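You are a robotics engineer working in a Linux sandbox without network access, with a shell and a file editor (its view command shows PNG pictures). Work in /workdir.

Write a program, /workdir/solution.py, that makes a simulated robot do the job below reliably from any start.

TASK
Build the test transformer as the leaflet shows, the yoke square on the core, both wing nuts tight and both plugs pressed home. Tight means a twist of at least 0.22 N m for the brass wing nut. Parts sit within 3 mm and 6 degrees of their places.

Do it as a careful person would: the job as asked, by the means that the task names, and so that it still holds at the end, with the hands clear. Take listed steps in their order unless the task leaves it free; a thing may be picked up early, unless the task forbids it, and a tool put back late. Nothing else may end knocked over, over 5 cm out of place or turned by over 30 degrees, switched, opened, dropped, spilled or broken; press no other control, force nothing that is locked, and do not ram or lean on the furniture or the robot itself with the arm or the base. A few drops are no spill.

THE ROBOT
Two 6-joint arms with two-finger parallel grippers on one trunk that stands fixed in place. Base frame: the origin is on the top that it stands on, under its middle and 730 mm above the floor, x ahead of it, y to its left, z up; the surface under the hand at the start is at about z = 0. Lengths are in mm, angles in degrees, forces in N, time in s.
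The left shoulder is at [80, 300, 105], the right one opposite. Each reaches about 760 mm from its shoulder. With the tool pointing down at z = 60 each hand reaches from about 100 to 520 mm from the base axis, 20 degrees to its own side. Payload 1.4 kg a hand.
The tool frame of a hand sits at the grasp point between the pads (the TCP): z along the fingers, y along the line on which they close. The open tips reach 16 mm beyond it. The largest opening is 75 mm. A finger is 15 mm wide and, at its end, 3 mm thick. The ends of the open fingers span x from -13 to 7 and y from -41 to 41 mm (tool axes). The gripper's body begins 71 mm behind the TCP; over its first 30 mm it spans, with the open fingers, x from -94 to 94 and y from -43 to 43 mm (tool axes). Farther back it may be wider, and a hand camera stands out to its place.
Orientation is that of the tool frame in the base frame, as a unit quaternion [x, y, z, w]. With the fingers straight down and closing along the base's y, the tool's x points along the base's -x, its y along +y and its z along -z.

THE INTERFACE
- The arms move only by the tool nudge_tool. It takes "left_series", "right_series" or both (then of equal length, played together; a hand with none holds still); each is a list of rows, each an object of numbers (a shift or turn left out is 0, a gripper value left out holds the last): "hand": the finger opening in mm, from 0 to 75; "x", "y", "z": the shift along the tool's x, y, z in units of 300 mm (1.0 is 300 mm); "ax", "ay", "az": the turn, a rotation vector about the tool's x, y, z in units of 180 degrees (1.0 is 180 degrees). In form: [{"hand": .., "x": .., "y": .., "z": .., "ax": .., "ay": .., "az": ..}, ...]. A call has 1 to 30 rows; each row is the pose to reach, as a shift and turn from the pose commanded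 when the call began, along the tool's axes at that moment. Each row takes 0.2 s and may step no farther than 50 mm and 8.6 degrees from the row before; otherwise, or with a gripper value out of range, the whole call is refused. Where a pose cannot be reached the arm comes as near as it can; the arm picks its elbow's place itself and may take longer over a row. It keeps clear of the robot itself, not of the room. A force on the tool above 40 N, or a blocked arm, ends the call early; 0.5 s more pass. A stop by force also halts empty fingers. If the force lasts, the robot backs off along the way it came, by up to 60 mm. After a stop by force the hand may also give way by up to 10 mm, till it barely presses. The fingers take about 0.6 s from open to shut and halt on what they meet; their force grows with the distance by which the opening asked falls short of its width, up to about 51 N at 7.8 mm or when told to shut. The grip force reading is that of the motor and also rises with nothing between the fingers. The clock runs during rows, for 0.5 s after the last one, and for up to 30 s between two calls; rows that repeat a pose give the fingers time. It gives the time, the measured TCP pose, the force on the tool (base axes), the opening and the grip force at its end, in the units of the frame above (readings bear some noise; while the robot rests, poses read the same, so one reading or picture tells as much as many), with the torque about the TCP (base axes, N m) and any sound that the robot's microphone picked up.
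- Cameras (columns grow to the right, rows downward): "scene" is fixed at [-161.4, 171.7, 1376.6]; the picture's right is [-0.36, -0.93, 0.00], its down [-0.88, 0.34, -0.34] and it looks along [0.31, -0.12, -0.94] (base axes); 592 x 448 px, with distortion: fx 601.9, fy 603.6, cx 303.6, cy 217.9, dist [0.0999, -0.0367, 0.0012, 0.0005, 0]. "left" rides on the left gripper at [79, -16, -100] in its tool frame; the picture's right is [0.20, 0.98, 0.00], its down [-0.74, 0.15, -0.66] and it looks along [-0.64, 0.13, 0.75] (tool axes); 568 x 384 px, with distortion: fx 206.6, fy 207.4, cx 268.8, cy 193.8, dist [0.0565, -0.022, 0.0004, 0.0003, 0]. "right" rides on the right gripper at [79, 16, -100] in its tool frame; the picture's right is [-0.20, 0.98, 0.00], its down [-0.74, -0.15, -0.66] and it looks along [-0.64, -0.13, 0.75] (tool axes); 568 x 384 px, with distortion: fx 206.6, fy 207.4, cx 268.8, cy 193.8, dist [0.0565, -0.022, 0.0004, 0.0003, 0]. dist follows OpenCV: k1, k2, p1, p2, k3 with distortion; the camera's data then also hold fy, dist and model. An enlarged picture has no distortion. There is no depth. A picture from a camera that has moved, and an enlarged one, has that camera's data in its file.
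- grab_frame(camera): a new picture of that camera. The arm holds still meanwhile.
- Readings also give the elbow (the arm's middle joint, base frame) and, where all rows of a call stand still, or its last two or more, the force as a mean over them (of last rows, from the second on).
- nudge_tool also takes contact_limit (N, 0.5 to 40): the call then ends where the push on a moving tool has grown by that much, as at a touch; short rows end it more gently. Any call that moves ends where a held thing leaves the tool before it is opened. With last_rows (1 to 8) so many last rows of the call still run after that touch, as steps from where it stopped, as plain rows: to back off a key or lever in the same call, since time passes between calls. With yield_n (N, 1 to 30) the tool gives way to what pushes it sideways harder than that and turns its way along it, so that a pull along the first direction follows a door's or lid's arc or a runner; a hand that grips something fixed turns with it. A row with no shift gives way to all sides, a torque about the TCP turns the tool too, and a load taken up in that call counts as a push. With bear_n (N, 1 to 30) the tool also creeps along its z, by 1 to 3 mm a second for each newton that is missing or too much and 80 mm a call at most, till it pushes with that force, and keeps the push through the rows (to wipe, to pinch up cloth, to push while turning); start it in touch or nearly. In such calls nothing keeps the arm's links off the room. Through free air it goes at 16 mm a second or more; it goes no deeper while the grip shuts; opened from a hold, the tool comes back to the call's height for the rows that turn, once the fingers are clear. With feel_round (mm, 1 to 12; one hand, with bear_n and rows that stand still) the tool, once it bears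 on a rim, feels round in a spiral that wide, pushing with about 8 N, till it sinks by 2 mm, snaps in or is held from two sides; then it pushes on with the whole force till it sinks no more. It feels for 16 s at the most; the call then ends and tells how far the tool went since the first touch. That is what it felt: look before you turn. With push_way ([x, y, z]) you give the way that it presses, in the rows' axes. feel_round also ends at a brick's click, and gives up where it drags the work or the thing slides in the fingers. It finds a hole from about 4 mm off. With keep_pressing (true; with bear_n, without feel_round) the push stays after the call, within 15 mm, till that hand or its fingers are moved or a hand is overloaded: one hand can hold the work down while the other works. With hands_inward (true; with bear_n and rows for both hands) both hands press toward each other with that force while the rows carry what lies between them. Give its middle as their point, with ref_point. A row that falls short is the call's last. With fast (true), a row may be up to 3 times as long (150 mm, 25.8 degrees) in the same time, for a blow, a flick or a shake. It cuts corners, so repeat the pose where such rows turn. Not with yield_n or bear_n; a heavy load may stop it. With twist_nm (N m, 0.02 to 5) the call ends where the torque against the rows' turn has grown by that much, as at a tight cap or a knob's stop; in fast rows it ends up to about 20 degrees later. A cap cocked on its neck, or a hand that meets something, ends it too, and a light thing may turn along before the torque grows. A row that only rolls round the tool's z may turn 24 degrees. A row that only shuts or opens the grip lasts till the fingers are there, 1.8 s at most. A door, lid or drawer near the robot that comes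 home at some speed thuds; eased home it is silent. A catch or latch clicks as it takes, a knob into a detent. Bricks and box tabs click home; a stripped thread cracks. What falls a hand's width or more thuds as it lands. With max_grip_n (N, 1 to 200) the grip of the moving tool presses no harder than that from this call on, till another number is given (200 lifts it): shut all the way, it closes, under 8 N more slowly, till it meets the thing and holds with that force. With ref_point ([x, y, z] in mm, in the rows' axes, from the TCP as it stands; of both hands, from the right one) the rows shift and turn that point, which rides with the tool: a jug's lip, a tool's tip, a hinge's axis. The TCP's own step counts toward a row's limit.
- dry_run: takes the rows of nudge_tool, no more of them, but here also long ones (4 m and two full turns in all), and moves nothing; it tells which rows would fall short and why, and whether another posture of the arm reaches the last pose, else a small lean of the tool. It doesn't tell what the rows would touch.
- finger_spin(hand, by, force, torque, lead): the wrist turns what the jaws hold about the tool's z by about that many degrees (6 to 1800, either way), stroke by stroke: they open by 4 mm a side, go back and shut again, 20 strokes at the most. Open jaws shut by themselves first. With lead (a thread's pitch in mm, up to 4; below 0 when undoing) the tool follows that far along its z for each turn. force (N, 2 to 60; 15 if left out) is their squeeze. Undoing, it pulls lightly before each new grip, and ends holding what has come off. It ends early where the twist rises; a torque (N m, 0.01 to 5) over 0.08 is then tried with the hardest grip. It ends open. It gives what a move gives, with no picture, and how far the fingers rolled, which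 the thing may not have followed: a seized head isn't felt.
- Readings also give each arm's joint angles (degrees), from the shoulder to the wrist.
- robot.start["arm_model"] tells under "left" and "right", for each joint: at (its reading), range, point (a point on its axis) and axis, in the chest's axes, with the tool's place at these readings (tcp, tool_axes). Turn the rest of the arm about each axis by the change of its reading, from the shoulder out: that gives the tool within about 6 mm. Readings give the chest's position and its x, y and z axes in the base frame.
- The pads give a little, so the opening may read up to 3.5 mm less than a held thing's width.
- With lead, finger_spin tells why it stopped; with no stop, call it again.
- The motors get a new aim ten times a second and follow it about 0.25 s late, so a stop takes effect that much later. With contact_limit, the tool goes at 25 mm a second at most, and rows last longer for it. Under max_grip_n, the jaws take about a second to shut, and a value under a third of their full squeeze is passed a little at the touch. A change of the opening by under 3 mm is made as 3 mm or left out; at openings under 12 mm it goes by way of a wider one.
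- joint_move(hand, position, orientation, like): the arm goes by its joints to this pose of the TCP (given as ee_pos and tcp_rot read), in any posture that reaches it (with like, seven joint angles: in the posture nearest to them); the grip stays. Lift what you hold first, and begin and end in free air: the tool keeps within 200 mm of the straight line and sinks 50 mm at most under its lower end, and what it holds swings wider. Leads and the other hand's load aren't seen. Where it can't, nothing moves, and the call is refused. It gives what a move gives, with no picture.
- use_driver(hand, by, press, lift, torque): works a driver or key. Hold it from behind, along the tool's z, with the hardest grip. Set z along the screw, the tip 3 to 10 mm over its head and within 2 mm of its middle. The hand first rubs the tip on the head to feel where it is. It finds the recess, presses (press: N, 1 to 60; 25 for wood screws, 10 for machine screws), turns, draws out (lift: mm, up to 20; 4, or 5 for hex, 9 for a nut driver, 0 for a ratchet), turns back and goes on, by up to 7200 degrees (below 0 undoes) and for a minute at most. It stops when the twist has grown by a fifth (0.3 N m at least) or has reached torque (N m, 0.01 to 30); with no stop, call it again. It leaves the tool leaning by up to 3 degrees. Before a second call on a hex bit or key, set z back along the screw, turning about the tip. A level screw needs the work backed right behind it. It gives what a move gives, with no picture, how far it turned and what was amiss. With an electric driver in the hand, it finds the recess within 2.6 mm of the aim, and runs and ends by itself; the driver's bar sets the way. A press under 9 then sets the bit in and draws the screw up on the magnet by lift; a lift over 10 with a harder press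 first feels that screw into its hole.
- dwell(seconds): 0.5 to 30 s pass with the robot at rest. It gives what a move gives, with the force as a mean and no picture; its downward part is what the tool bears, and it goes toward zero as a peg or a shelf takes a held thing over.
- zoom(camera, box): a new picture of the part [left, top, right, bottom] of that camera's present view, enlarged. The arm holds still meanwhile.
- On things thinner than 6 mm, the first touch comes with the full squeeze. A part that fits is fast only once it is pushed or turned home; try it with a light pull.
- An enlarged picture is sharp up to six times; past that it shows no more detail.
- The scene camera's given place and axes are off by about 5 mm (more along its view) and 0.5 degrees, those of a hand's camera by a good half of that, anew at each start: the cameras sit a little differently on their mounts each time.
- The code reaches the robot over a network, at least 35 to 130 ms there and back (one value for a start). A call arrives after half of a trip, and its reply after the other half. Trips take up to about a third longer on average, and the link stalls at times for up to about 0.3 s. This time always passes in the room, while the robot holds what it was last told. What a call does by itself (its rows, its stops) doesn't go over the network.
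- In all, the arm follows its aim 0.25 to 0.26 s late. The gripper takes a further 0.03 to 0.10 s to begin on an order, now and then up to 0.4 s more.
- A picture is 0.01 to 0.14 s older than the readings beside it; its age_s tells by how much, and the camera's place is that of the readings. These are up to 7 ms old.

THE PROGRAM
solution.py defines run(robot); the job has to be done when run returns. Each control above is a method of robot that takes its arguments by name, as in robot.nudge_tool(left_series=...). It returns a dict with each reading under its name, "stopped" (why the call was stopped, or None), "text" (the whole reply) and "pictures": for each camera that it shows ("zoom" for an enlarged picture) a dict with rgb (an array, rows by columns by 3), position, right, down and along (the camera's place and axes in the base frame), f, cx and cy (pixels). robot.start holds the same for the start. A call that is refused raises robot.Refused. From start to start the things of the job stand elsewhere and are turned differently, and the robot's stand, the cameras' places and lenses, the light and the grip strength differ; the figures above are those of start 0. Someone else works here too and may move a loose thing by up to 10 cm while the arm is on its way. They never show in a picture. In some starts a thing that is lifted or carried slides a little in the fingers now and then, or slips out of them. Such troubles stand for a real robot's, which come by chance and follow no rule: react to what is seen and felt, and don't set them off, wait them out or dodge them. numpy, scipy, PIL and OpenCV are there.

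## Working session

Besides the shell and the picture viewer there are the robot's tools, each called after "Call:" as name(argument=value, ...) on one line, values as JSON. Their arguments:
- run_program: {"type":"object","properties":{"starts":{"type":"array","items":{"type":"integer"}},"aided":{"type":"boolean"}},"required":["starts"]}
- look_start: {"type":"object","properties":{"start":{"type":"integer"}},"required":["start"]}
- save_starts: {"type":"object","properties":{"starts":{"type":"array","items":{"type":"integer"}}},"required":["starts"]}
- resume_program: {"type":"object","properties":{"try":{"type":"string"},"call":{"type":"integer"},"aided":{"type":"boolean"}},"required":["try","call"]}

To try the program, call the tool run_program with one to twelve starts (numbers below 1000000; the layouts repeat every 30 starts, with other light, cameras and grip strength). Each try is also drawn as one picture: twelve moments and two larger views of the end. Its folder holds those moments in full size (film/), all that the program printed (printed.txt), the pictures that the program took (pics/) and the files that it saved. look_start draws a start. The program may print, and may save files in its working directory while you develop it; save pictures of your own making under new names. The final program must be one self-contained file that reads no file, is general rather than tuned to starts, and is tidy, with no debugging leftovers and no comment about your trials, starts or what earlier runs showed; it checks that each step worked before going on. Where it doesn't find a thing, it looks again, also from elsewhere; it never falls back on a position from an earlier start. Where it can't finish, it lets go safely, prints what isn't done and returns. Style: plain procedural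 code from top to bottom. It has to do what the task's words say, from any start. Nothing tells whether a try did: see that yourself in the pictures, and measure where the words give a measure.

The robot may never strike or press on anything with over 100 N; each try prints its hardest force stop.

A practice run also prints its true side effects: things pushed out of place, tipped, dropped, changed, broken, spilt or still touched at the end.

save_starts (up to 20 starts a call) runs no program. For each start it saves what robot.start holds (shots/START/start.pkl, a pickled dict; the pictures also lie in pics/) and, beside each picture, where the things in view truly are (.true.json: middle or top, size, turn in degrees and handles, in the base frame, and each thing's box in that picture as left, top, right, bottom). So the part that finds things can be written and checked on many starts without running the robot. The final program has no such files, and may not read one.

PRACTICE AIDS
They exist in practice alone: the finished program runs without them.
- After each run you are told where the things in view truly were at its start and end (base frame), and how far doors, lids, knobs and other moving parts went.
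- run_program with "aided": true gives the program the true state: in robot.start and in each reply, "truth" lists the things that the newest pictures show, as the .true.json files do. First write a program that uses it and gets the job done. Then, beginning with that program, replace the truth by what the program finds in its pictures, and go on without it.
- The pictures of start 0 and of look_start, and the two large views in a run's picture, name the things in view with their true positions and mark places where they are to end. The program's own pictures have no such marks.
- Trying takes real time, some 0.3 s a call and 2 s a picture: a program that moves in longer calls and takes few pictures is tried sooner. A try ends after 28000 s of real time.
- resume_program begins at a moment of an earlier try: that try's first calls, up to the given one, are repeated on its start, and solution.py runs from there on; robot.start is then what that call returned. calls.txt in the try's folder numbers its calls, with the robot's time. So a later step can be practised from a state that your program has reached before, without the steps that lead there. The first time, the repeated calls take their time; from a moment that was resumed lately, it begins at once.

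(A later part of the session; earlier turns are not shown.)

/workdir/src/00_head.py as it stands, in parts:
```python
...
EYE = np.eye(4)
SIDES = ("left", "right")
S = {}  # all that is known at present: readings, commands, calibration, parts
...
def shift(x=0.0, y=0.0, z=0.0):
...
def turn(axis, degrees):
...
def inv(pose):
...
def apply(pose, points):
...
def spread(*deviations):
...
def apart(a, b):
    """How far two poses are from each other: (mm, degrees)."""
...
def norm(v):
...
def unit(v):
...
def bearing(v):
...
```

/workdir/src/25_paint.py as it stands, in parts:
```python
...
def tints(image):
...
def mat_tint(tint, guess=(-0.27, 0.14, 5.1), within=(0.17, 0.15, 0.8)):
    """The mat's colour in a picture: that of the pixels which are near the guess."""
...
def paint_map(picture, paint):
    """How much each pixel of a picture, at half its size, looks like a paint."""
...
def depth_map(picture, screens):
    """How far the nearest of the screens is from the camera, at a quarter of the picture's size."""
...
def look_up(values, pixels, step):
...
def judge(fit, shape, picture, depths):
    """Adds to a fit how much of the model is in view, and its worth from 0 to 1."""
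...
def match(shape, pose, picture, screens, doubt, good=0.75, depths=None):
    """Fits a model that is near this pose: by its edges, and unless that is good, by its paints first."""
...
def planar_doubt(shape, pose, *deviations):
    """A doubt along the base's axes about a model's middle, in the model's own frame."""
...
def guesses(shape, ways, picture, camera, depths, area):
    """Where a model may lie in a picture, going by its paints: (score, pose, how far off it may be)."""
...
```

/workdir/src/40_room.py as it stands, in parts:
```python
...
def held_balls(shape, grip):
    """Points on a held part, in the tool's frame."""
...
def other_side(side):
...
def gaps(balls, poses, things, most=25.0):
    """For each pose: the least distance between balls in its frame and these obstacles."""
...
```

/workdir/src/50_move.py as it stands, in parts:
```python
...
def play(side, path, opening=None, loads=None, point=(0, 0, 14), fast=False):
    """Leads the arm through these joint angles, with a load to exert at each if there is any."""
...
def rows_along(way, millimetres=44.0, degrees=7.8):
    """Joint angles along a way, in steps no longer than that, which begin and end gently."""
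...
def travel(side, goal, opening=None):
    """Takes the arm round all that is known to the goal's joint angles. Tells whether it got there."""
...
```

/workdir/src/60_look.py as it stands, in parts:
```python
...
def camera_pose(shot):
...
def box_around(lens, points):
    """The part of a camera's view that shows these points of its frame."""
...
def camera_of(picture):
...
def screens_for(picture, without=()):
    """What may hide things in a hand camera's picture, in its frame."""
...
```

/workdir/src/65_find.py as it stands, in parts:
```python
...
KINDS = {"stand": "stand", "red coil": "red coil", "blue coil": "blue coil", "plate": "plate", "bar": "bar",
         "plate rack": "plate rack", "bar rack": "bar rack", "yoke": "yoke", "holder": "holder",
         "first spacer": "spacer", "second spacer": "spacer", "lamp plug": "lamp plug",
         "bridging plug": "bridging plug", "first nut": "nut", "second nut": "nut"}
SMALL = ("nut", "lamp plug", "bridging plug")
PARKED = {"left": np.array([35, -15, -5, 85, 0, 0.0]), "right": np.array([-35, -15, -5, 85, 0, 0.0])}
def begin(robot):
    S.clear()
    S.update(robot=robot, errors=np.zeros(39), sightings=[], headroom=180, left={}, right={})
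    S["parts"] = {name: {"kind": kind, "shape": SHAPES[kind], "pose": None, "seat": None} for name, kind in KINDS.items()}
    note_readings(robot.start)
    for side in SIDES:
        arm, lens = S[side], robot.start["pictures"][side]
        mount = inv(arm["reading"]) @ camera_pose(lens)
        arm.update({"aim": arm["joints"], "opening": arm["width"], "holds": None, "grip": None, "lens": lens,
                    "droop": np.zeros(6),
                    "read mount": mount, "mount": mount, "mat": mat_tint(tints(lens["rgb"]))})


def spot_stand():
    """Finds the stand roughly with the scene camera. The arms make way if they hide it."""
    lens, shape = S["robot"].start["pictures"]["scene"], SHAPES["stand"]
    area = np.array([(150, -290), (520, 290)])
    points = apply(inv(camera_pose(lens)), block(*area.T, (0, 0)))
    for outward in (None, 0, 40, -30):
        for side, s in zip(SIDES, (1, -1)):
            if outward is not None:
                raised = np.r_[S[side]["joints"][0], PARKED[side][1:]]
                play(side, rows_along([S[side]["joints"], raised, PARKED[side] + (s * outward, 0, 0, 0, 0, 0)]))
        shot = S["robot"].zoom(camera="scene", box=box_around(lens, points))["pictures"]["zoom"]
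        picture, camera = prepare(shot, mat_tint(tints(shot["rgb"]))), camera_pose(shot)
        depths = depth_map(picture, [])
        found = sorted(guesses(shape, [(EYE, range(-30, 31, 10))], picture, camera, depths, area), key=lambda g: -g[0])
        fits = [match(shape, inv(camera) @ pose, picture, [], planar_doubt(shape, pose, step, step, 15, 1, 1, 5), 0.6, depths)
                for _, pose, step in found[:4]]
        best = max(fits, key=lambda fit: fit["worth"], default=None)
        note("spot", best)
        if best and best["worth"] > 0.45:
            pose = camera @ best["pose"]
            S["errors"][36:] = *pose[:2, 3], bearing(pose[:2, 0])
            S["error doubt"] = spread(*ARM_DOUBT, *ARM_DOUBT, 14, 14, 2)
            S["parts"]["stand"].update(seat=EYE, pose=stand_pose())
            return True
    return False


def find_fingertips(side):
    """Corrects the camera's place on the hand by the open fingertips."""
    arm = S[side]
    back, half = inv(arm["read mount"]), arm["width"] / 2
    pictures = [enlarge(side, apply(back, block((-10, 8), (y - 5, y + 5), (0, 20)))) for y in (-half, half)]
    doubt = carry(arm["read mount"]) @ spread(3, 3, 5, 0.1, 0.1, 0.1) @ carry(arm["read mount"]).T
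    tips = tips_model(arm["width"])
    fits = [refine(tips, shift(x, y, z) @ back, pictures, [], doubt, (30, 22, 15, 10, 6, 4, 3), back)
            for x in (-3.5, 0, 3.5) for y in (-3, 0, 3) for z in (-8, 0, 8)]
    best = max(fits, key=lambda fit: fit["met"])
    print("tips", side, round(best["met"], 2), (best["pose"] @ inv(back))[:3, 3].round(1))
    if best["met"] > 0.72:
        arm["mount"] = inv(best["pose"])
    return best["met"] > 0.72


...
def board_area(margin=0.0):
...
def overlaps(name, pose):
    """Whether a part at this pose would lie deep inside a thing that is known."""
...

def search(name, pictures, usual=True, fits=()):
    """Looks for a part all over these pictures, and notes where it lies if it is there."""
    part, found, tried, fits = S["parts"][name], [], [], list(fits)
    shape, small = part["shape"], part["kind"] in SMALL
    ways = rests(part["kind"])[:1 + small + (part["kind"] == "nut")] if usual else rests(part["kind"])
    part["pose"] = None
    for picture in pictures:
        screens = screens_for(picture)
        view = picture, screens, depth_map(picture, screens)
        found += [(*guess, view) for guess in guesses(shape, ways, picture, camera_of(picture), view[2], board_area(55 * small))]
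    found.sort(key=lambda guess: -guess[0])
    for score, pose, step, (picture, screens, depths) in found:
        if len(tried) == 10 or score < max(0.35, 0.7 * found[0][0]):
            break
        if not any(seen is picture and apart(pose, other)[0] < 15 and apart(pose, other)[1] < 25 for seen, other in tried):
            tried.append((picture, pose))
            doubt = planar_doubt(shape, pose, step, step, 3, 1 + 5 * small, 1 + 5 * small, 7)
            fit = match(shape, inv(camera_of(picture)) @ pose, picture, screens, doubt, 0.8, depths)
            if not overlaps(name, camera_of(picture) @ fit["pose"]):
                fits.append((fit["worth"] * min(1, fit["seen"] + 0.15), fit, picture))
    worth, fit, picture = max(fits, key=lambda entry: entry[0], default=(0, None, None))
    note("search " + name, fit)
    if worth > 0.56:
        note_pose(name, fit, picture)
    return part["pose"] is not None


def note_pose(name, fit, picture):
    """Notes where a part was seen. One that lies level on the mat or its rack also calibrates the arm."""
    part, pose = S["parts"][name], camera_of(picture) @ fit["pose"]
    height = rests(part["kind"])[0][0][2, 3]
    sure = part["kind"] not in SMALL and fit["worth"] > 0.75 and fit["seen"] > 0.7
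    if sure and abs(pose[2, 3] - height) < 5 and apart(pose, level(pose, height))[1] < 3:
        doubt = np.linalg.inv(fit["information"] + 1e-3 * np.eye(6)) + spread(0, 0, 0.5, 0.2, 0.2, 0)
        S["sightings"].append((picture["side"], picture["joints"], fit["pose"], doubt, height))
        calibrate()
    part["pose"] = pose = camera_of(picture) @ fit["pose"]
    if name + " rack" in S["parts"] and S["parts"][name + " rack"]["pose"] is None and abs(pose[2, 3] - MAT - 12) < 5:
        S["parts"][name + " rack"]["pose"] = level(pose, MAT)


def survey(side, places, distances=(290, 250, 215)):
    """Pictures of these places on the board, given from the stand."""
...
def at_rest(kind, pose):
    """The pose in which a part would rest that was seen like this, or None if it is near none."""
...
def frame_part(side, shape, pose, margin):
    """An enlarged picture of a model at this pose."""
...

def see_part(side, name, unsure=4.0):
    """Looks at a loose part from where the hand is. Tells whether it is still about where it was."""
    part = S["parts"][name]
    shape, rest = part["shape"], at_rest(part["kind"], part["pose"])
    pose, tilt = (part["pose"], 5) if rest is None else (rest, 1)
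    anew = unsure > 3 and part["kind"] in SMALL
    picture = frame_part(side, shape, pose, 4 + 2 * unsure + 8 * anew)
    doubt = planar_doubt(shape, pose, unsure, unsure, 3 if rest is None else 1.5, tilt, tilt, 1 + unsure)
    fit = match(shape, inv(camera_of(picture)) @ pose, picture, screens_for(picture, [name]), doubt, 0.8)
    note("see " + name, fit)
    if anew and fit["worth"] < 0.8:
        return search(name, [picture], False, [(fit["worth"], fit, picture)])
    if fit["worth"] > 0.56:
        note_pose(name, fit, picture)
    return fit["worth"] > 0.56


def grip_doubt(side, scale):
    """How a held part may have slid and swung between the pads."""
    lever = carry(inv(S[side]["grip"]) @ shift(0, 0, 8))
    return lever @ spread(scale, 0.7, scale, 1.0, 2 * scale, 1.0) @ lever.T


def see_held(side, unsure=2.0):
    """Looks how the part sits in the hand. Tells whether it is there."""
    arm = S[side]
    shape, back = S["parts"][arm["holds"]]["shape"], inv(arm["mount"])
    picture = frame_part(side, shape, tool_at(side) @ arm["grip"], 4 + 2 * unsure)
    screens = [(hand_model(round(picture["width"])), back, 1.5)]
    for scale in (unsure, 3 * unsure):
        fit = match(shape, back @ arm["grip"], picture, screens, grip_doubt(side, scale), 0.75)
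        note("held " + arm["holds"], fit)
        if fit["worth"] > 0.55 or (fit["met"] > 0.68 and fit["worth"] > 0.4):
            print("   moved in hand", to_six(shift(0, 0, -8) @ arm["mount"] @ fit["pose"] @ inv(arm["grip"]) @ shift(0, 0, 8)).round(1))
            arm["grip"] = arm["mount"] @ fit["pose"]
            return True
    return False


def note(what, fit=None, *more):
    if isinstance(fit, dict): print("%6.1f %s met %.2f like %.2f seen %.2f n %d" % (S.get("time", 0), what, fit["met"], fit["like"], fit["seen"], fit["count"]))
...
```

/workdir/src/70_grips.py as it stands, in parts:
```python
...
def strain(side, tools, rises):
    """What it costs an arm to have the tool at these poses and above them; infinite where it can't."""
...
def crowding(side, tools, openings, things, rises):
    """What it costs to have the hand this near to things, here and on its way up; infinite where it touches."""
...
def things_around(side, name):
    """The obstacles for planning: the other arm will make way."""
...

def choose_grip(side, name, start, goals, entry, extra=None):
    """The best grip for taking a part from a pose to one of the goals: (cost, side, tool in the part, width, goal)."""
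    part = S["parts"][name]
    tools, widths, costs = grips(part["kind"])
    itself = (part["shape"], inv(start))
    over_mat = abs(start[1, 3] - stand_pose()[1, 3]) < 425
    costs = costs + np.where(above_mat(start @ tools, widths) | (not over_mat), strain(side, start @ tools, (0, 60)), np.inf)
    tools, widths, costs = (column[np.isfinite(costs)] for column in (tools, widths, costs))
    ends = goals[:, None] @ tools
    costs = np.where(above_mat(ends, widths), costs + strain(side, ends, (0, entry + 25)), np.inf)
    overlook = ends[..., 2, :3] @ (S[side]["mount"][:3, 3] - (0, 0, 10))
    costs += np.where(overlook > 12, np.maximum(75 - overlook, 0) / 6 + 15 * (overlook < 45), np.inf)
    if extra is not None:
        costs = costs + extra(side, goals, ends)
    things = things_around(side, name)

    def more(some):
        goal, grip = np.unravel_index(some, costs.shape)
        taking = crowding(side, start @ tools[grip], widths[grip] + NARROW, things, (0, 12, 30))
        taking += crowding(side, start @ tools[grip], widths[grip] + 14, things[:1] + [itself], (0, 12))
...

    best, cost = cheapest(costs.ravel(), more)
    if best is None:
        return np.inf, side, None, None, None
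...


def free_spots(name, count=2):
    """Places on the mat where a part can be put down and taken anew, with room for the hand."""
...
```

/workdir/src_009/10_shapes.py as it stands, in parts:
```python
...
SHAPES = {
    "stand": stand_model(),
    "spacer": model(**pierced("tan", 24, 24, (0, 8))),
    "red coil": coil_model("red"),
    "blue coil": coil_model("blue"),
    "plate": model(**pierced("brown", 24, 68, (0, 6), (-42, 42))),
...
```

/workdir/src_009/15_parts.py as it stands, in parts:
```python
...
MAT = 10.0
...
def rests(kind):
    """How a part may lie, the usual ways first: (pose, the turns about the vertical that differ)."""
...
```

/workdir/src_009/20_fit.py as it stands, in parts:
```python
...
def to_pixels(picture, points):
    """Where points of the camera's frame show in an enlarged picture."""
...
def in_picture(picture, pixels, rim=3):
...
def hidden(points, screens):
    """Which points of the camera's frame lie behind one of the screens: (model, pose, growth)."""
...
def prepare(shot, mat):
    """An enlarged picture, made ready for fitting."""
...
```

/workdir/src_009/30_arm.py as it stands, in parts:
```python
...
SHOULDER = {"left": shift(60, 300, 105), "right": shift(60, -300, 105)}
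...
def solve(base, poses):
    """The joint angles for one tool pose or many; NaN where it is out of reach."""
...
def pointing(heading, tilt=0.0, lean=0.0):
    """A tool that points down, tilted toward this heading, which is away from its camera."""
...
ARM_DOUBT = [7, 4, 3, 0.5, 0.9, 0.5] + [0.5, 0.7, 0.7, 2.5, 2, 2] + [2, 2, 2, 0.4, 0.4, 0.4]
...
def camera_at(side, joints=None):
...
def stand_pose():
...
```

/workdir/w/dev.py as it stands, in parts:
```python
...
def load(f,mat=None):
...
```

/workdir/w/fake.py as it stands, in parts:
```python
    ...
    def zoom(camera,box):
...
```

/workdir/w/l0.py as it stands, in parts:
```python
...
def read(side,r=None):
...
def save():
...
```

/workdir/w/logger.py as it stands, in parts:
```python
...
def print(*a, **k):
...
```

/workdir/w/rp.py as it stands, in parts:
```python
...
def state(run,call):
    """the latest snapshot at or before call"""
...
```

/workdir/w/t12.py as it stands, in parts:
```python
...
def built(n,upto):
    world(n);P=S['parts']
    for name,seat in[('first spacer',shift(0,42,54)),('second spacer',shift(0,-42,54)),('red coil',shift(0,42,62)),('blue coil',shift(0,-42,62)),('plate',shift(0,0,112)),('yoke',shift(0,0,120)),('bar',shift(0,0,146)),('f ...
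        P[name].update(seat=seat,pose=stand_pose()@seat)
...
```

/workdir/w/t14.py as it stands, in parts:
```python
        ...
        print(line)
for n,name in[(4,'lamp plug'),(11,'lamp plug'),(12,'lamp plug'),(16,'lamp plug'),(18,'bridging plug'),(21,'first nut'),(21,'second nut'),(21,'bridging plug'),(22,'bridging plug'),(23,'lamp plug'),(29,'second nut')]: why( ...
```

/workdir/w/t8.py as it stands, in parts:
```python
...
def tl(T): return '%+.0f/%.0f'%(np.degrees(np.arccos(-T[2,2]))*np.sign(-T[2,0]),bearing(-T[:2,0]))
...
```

View /workdir/w/a.png

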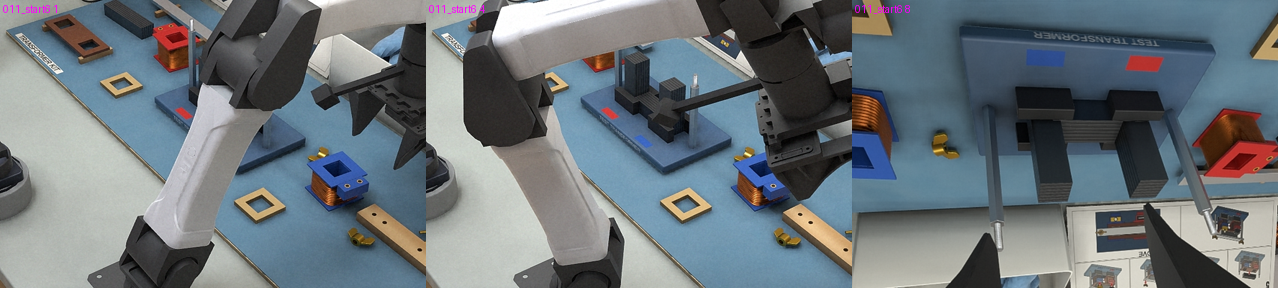

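```bash
cd /workdir; cp -r src src_011; sed -i 's/first spacer/left spacer/g;s/second spacer/right spacer/g;s/first nut/left nut/g;s/second nut/right nut/g' src/*.py w/t8.py w/t12.py w/t13.py w/t14.py
python3 - <<'E'
def sub(p,a,b):
    s=open(p).read(); assert s.count(a)==1,(p,a,s.count(a)); open(p,'w').write(s.replace(a,b))
p='src/65_find.py'
sub(p,'''    S["parts"] = {name: {"kind": kind, "shape": SHAPES[kind], "pose": None, "seat": None} for name, kind in KINDS.items()}
''','''    S["parts"] = {name: {"kind": kind, "shape": SHAPES[kind], "pose": None, "seat": None, "last": None,
                         "refuted": [], "bad grips": []} for name, kind in KINDS.items()}
''')
s=open(p).read()
a=s.index('    for outward in (None, 0, 40, -30):');b=s.index('def find_fingertips')
s=s[:a]+'''    best, seen = 0.45, None
    for outward in (None, 0, 40, -30):
        for side, s in zip(SIDES, (1, -1)):
            if outward is not None:
                raised = np.r_[S[side]["joints"][0], PARKED[side][1:]]
                play(side, rows_along([S[side]["joints"], raised, PARKED[side] + (s * outward, 0, 0, 0, 0, 0)]))
        shot = S["robot"].zoom(camera="scene", box=box_around(lens, points))["pictures"]["zoom"]
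        picture, camera = prepare(shot, mat_tint(tints(shot["rgb"]))), camera_pose(shot)
        depths = depth_map(picture, [])
        found = sorted(guesses(shape, [(EYE, range(-30, 31, 10))], picture, camera, depths, area), key=lambda g: -g[0])
        for _, pose, step in found[:4]:
            fit = match(shape, inv(camera) @ pose, picture, [], planar_doubt(shape, pose, step, step, 15, 1, 1, 5), 0.7, depths)
            note("spot", fit)
            if fit["worth"] > best:
                best, seen = fit["worth"], camera @ fit["pose"]
        if best > 0.62:
            break
    if seen is not None:
        S["errors"][36:] = *seen[:2, 3], bearing(seen[:2, 0])
        S["error doubt"] = spread(*ARM_DOUBT, *ARM_DOUBT, 14, 14, 2)
        S["parts"]["stand"].update(seat=EYE, pose=stand_pose())
    return seen is not None


'''+s[b:]
a=s.index('def search(name');b=s.index('def note_pose')
s=s[:a]+'''def pins_show(shape, pose, picture, screens):
    """How much speaks for a plug's pins being where this pose has them; 0 if they would be hidden."""
    points = apply(pose, [(0, y, -z) for y in (-9.5, 9.5) for z in np.linspace(3, 14, 12)])
    points -= 2.2 * unit(points)
    pixels = to_pixels(picture, points)
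    seen = in_picture(picture, pixels) & ~hidden(points, [(shape, pose, -0.2), *screens])
    return np.mean(seen * (look_up(paint_map(picture, "brass"), pixels, 2) - 0.3))


def search(name, pictures, usual=True, starts=()):
    """Looks for a part at these poses and all over the pictures, and notes where it lies if it is there."""
    part, found, tried, fits = S["parts"][name], [], [], []
    shape, small = part["shape"], part["kind"] in SMALL
    ways = rests(part["kind"])[:1 + small + (part["kind"] == "nut")] if usual else rests(part["kind"])
    part["pose"] = None
    for picture in pictures:
        screens = screens_for(picture)
        view = picture, screens, depth_map(picture, screens)
        found += [(*guess, view) for guess in guesses(shape, ways, picture, camera_of(picture), view[2], board_area(55 * small))]
    found.sort(key=lambda guess: -guess[0])
    for score, pose, step, (picture, screens, depths) in [(1.0, pose, 4.0, view) for pose in starts] + found:
        if len(tried) == 10 or score < max(0.35, 0.7 * found[0][0] if found else 0):
            break
        if any(seen is picture and apart(pose, other)[0] < 15 and apart(pose, other)[1] < 25 for seen, other in tried):
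            continue
        tried.append((picture, pose))
        doubt = planar_doubt(shape, pose, step, step, 3, 1 + 5 * small, 1 + 5 * small, 7)
        both = [match(shape, inv(camera_of(picture)) @ pose, picture, screens, doubt, 0.8, depths)]
        if name == "bridging plug":
            both.append(judge(dict(both[0], pose=both[0]["pose"] @ shift(0, 0, 26) @ turn("y", 180)), shape, picture, depths))
        for fit in both:
            pose, worth = camera_of(picture) @ fit["pose"], fit["worth"] * min(1, fit["seen"] + 0.15)
            if worth > 0.56 and not overlaps(name, pose):
                worth += 0.7 * pins_show(shape, fit["pose"], picture, screens) if "plug" in name else 0
                worth *= 0.8 ** sum(norm(pose[:3, 3] - place) < 15 for place in part["refuted"])
                fits.append((worth, fit, picture))
    note("search " + name, max(fits, key=lambda entry: entry[0])[1] if fits else None)
    if fits:
        note_pose(name, *max(fits, key=lambda entry: entry[0])[1:])
    return bool(fits)


'''+s[b:]
a=s.index('def see_part');b=s.index('def grip_doubt')
s=s[:a]+'''def see_part(side, name, unsure=4.0):
    """Looks at a loose part from where the hand is. Tells whether it is still about where it was."""
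    part = S["parts"][name]
    shape, rest = part["shape"], at_rest(part["kind"], part["pose"])
    pose, tilt = (part["pose"], 5) if rest is None else (rest, 1)
    if unsure > 3 and part["kind"] in SMALL:
        return search(name, [frame_part(side, shape, pose, 12 + 2 * unsure)], False, [pose])
    picture = frame_part(side, shape, pose, 4 + 2 * unsure)
    doubt = planar_doubt(shape, pose, unsure, unsure, 3 if rest is None else 1.5, tilt, tilt, 1 + unsure)
    fit = match(shape, inv(camera_of(picture)) @ pose, picture, screens_for(picture, [name]), doubt, 0.8)
    note("see " + name, fit)
    if fit["worth"] > 0.56:
        note_pose(name, fit, picture)
    return fit["worth"] > 0.56


def park(side):
    return np.abs(S[side]["joints"] - PARKED[side]).max() < 3 or travel(side, PARKED[side])


def near_side(point):
    return "left" if point[1] > stand_pose()[1, 3] else "right"


def look_round(usual=True, aside=0):
    """Pictures the whole board, and finds all that is loose on it anew."""
    pictures = []
    for side, s in zip(SIDES, (1, -1)):
        park(other_side(side))
        places = ((-50, 130), (95, 130), (95, 270), (95, 390), (-50, 390), (-50, 270))
        pictures += survey(side, [(x - aside, s * (y - aside)) for x, y in places])
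    park("right")
    loose = [name for name, part in S["parts"].items() if part["seat"] is None and "rack" not in name]
    for name in loose:
        S["parts"][name]["pose"] = None
    for name in loose:
        if not search(name, pictures) and not usual:
            search(name, pictures, False)


def find(name):
    """Looks for a part round where it last was, and then all over the board."""
    part = S["parts"][name]
    if part["last"] is not None:
        side, (x, y, _) = near_side(part["last"]), apply(inv(stand_pose()), part["last"])
        park(other_side(side))
        for place in ((x, y), (x - 60, y + 40), (x + 60, y - 40)):
            if search(name, survey(side, [np.clip(place, (-90, -400), (110, 400))]), False):
                return True
    for aside in (0, 45):
        if part["pose"] is None:
            look_round(False, aside)
    return part["pose"] is not None


'''+s[b:]
open(p,'w').write(s)

p='src/70_grips.py'
sub(p,"+ 15 * (overlook < 45)","+ 8 * (overlook < 45)")
sub(p,'''    over_mat = abs(start[1, 3] - stand_pose()[1, 3]) < 425
''','''    over_mat = abs(start[1, 3] - stand_pose()[1, 3]) < 425
    for bad_side, bad in part["bad grips"]:
        costs = costs + 12 * (bad_side == side) * ((tools[:, :3, :3] * bad[:3, :3]).sum((1, 2)) > 2.85)
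''')
s=open(p).read()
a=s.index('def free_spots')
s=s[:a]+'''def free_spots(name, near):
    """Places on the mat with room to put a part down and take it anew: in turn handy for one arm and for both."""
    part, things = S["parts"][name], things_around("left", name)[1:]
    places = np.array([stand_pose() @ shift(x, y, 25) for x in range(-115, 111, 25) for y in range(-385, 386, 35)])
    room = gaps(np.zeros((1, 4)), places, things, 170) - np.ptp(part["shape"]["corners"], axis=0).max() / 2
    spans = np.array([norm(places[:, :2, 3] - SHOULDER[side][:2, 3]) for side in SIDES])
    costs = np.maximum(70 - room, 0) + 0.08 * norm(places[:, :2, 3] - near[:2])
    spots, usable = [], room > 15
    for strain_ in (0.2 * np.abs(spans.min(0) - 290), 0.4 * spans.max(0)) * 2:
        if usable.any():
            spots.append(places[np.where(usable, costs + strain_, np.inf).argmin(), :2, 3])
            usable &= norm(places[:, :2, 3] - spots[-1]) > 55
    return spots


def stops_at(name, spot):
    """The poses in which a part may be left at this place."""
    part = S["parts"][name]
    ways = [rest for rest, _ in rests(part["kind"]) if rest[2, 3] < MAT + 0.1 or part["kind"] not in ("plate", "bar")]
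    return np.array([shift(*spot) @ turn("z", angle) @ shift(*-apply(rest, part["shape"]["corners"].mean(0))[:2]) @ rest
                     for rest in (ways[:1] if "plug" in name else ways) for angle in range(0, 360, 30)])


def plan(name, goals, entry):
    """The next move that brings a part toward one of its goals, or None, and whether it ends there.

    Where no grip suits both ends, the part is first put down elsewhere, turned or stood up.
    """
    start = S["parts"][name]["pose"]
    direct = min((choose_grip(side, name, start, goals, entry) for side in SIDES), key=lambda move: move[0])
    best, least = (direct[1:], True), direct[0]
    takers = [side for side in SIDES if least > 22 and np.isfinite(choose_grip(side, name, start, None, 0)[0])]
    for rank, spot in enumerate(free_spots(name, start[:3, 3]) if takers else []):
        if least < 25 + 10 * rank:
            break
        stops = stops_at(name, spot)
        onward = np.array([min(choose_grip(side, name, stop, goals, entry)[0] for side in SIDES) for stop in stops])
        if np.isfinite(onward).any():
            nearness = [min(apart(stop, good)[1] for good in stops[np.isfinite(onward)]) for stop in stops]
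            onward = np.minimum(onward, 60 + np.array(nearness) / 3)
            for side in takers:
                move = choose_grip(side, name, start, stops, 35, onward)
                if move[0] < least:
                    best, least = (move[1:], False), move[0]
    return best if np.isfinite(least) else (None, False)


def plan_push(name):
    """A push with shut fingers that gives a cramped part more room: (side, tool at its start, shift), or None."""
    part = S["parts"][name]
    things, points = things_around("left", name), held_balls(part["shape"], EYE)
    middle = apply(part["pose"], part["shape"]["corners"].mean(0))
    outline = apply(part["pose"], points[:, :3]) - middle
    funnel = np.array([(0, 0, z, radius) for z, radius in ((30, 0), (60, 25), (100, 60))], float)
    turns = np.array([pointing(heading, tilt) for heading in range(0, 360, 15) for tilt in range(-20, 41, 10)])
    pushes = []
    for angle in range(0, 360, 15):
        way = turn("z", angle)[:3, 0]
        behind = -(outline @ way)[np.abs(outline @ turn("z", angle)[:3, 1]) < 12].min()
        for length in (25, 45, 70):
            passed = gaps(points, np.array([shift(*way * d) @ part["pose"] for d in np.linspace(0, length, 8)]), things[1:])
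            end = middle + way * length
            room = min(passed[-1], 20) + 0.4 * gaps(funnel, shift(*end[:2])[None], things[1:], 40)[0] - 0.05 * length
            inside = np.minimum(end[:2] - board_area()[0], board_area()[1] - (60, 0) - end[:2]).min()
            if passed.min() > min(passed[0], 3) - 1.5:
                pushes.append((room + 0.4 * min(inside - 45, 0), way, behind, length))
    for _, way, behind, length in sorted(pushes, key=lambda push: -push[0])[:25]:
        side = near_side(middle)
        tools = shift(*(middle - way * (behind + 11))[:2], MAT + 5) @ turns @ shift(0, 0, -14)
        costs, shut = strain(side, tools, (0, 50)), np.zeros(len(tools), int)
        costs += crowding(side, tools, shut, things + [(part["shape"], inv(part["pose"]))], (0, 15, 30, 50))
        for along in np.linspace(0, length + 7, 4)[1:]:
            costs += strain(side, shift(*way * along) @ tools, (0,)) + crowding(side, shift(*way * along) @ tools, shut, things, (0,))
        if np.isfinite(costs.min()):
            return side, tools[costs.argmin()], way * (length + 7)
    return None


'''
s=s.replace('''def choose_grip(side, name, start, goals, entry, extra=None):
    """The best grip for taking a part from a pose to one of the goals: (cost, side, tool in the part, width, goal)."""
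''','''def choose_grip(side, name, start, goals, entry, goal_costs=0.0):
    """The best grip for taking a part from a pose to one of the goals: (cost, side, tool in the part, width, goal)."""
    goals = shift(0, 0, 20) @ start[None] if goals is None else goals
''').replace('''    if extra is not None:
        costs = costs + extra(side, goals, ends)
''','''    costs += np.reshape(goal_costs, (-1, 1))
''')
open(p,'w').write(s)
E
cd w; cat > t15.py <<'E'
from t12 import *
for n,name in[(4,'lamp plug'),(11,'lamp plug'),(16,'lamp plug'),(18,'bridging plug'),(21,'left nut'),(21,'right nut'),(21,'bridging plug'),(22,'bridging plug'),(23,'lamp plug'),(29,'right nut')]:
    built(n,7);P=S['parts'];t=time.time();m=plan_push(name)
    if m is None: print(n,name,'no push');continue
    side,tool,d=m;end=shift(*d*(1-7/norm(d)))@P[name]['pose'];c=shift(*apply(end,P[name]['shape']['corners'].mean(0)))
    print(n,name,side,tl(tool),d.round(0),'%.1fs'%(time.time()-t),np.round([min(choose_grip(s,name,c@turn('z',a)@inv(c)@end,None,0)[0] for s in SIDES) for a in(-40,-20,0,20,40)]))
E
python3 t15.py
```

```text
4 lamp plug right +10/60 [-13. -50.   0.] 0.6s [ 2.  3. inf  8.  2.]
11 lamp plug right +0/-90 [-77.   0.   0.] 0.4s [2. 2. 2. 2. 2.]
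16 lamp plug no push
18 bridging plug right +0/-90 [20. 74.  0.] 0.5s [2. 2. 2. 2. 2.]
21 left nut right +10/60 [ 0. 77.  0.] 0.8s [3. 3. 3. 3. 3.]
21 right nut right +0/90 [-20. -74.   0.] 7.7s [3. 3. 3. 4. 3.]
21 bridging plug right +0/-90 [20. 74.  0.] 0.5s [2. 2. 2. 2. 2.]
22 bridging plug right +0/-90 [20. 74.  0.] 1.2s [2. 2. 2. 2. 2.]
23 lamp plug right -10/105 [-20. -74.   0.] 5.7s [2. 2. 7. 8. 7.]
29 right nut no push
```

```bash
cd /workdir; python3 - <<'E'
from PIL import Image,ImageDraw
S=Image.new('RGB',(1280,968))
for k,n in enumerate((1,3,4,5,8,11,13,14,16,18,21,23,25,26,27,29)):
    im=Image.open(f'shots/{n}/pics/000_scene.png').convert('RGB').resize((320,242));ImageDraw.Draw(im).text((3,3),str(n),fill=(255,0,255));S.paste(im,(k%4*320,k//4*242))
S.save('w/a.png')
E
sed -n 60,108p w/dev.py | grep -n "def "; python3 -c "
import json
d=json.load(open('/workdir/shots/16/pics/000_scene.true.json'));print(str(d)[:1500])"
```

```text
28:def multi(shape,pose,pic,screens,doubt,n=25,seed=0,reaches=(20,12,8,5,3,2)):
35:def shots(run):
42:def truth(n):
47:def offset(n):
49:def start_of(n): return pickle.load(open(f'/workdir/shots/{n}/start.pkl','rb'))
{'time_s': 0.0, 'things': [{'name': 'fibre spacer', 'centre': [270.0, 225.0, 14.0], 'size': [48.0, 48.0, 8.0], 'yaw': -90.0, 'tilt': 0, 'foot_top_z': [10.0, 18.0], 'box': [199, 222, 228, 249]}, {'name': 'red coil', 'centre': [380.0, 207.0, 35.0], 'size': [56.0, 72.0, 50.0], 'yaw': 106.0, 'tilt': 0, 'foot_top_z': [10.0, 60.0], 'box': [213, 157, 247, 204]}, {'name': 'fibre spacer', 'centre': [257.0, -152.0, 14.0], 'size': [48.0, 48.0, 8.0], 'yaw': -41.0, 'tilt': 0, 'foot_top_z': [10.0, 18.0], 'box': [388, 245, 424, 279]}, {'name': 'blue coil', 'centre': [489.0, -325.0, 35.0], 'size': [56.0, 72.0, 50.0], 'yaw': 121.0, 'tilt':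 0, 'foot_top_z': [10.0, 60.0], 'box': [486, 139, 514, 182]}, {'name': 'insulating plate', 'centre': [280.0, 385.0, 25.0], 'size': [136.0, 48.0, 6.0], 'yaw': -90.0, 'tilt': 0, 'foot_top_z': [22.0, 28.0], 'box': [149, 210, 170, 236]}, {'name': 'iron yoke', 'centre': [376.0, 350.0, 23.0], 'size': [110.0, 26.0, 26.0], 'yaw': 134.0, 'tilt': 0, 'foot_top_z': [10.0, 36.0], 'box': [140, 155, 188, 196]}, {'name': 'clamp bar', 'centre': [455.0, 320.0, 26.0], 'size': [204.0, 22.0, 8.0], 'yaw': -90.0, 'tilt': 0, 'foot_top_z': [22.0, 30.0], 'box': [141, 136, 232, 153]}, {'name': 'brass wing nut', 'centre': [283.0, -296.0, 18.0], 'size': [34.0, 15.0, 20.0], 'yaw': -20.0, 'tilt': 90, 'foot_top_z': [10.0, 25.0], 'box': [476, 248, 490, 267]}, {'name': 'brass wing nut', 'centre': [347.0, -211.0, 18.0], 'size': [34.0, 15.0, 20.0], 'yaw': 37.0, 'tilt': 90, 'foot_top_z': [10.0,
```

View /workdir/w/a.png

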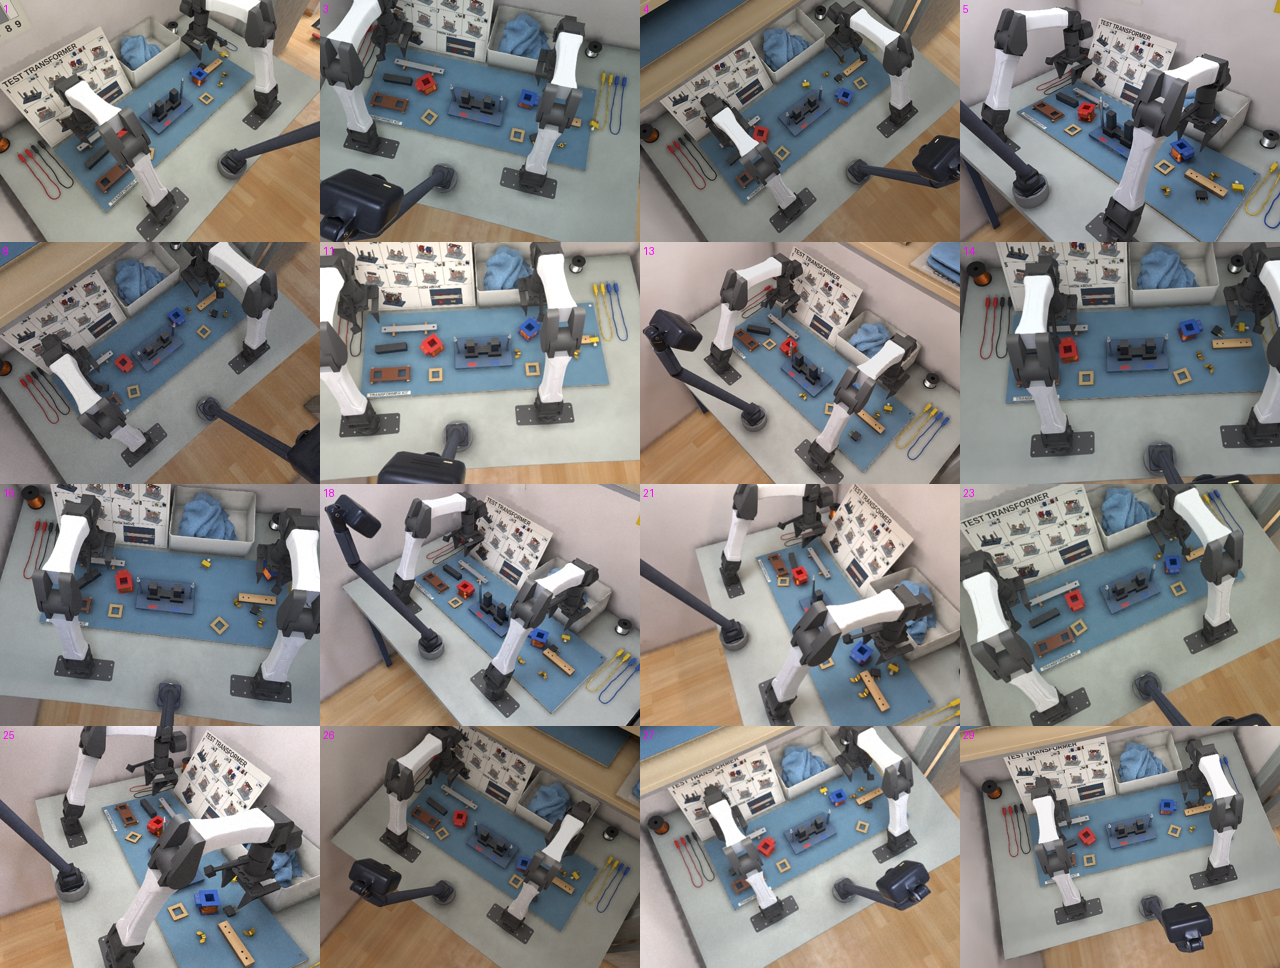

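```bash
cd /workdir; python3 w/show.py 2 011_start0 5 9 13 15 011_start22 5 13
```

```text
(no output)
```

View /workdir/w/a.png

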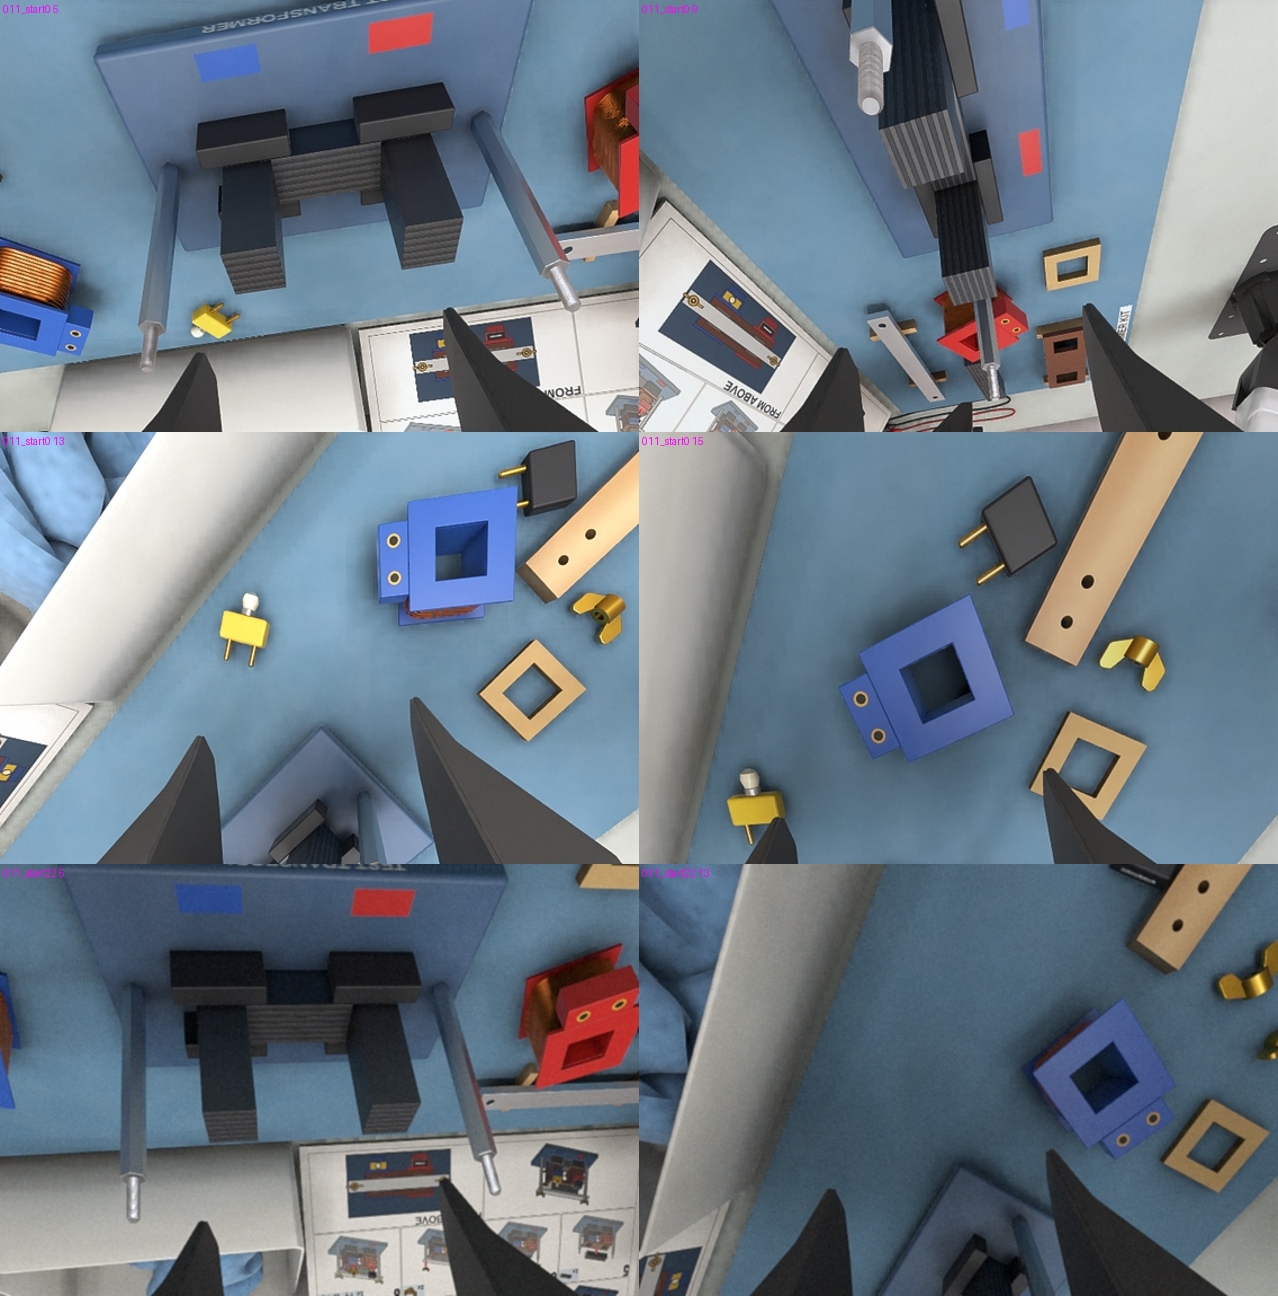

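```bash
cd /workdir/w; cat > t16.py <<'E'
from rp import *
def R(run,call,u):
    state(run,40);s,side=shot(run,call);j=solve(SHOULDER[side],camera_pose(s)@inv(S[side]['read mount']));cam=inv(stand_pose())@camera_at(side,j)
    k=s['rgb'].shape[1]/639;d=cam[:3,:3]@np.r_[(np.array(u)*k-(s['cx'],s['cy']))/s['f'],1];return cam[:3,3],d
rays=[R('011_start22',5,(100,400)),R('011_start22',13,(55,186)),R('011_start0',13,(88,95)),R('011_start22',5,(290,383))]
for o,d in rays: print([(z,(o+d*(z-o[2])/d[2])[:2].round(0)) for z in(60,80,100,120,140)])
for o,d in [R('011_start22',5,(100,286)),R('011_start22',13,(150,186)),R('011_start0',13,(195,150)),R('011_start0',15,(130,40)),R('011_start22',5,(300,284))]: print([(z,(o+d*(z-o[2])/d[2])[:2].round(0)) for z in(0,10)])
E
python3 t16.py | sed 's/array//g'; python3 -c "
import json
print([t for t in json.load(open('/workdir/shots/0/pics/000_scene.true.json'))['things'] if 'leaf' in t['name']])"
```

```text
[(60, ([ 370., -240.])), (80, ([ 312., -219.])), (100, ([ 255., -198.])), (120, ([ 197., -177.])), (140, ([ 140., -155.]))]
[(60, ([229., -96.])), (80, ([ 218., -103.])), (100, ([ 206., -109.])), (120, ([ 195., -115.])), (140, ([ 184., -121.]))]
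[(60, ([246., -96.])), (80, ([231., -99.])), (100, ([ 215., -102.])), (120, ([ 200., -106.])), (140, ([ 184., -109.]))]
[(60, ([368.,   8.])), (80, ([311.,   4.])), (100, ([254.,  -0.])), (120, ([196.,  -5.])), (140, ([139.,  -9.]))]
[(0, ([ 200., -181.])), (10, ([ 184., -175.]))]
[(0, ([ 202., -111.])), (10, ([ 198., -113.]))]
[(0, ([ 204., -113.])), (10, ([ 200., -114.]))]
[(0, ([ 196., -288.])), (10, ([ 192., -287.]))]
[(0, ([217.,  20.])), (10, ([201.,  18.]))]
[{'name': 'transformer leaflet', 'centre': [645.0, 228.0, 133.0], 'size': [420.0, 193.0, 265.0], 'yaw': -90.0, 'tilt': 0, 'foot_top_z': [0.0, 265.0], 'box': [32, 15, 256, 187]}]
```

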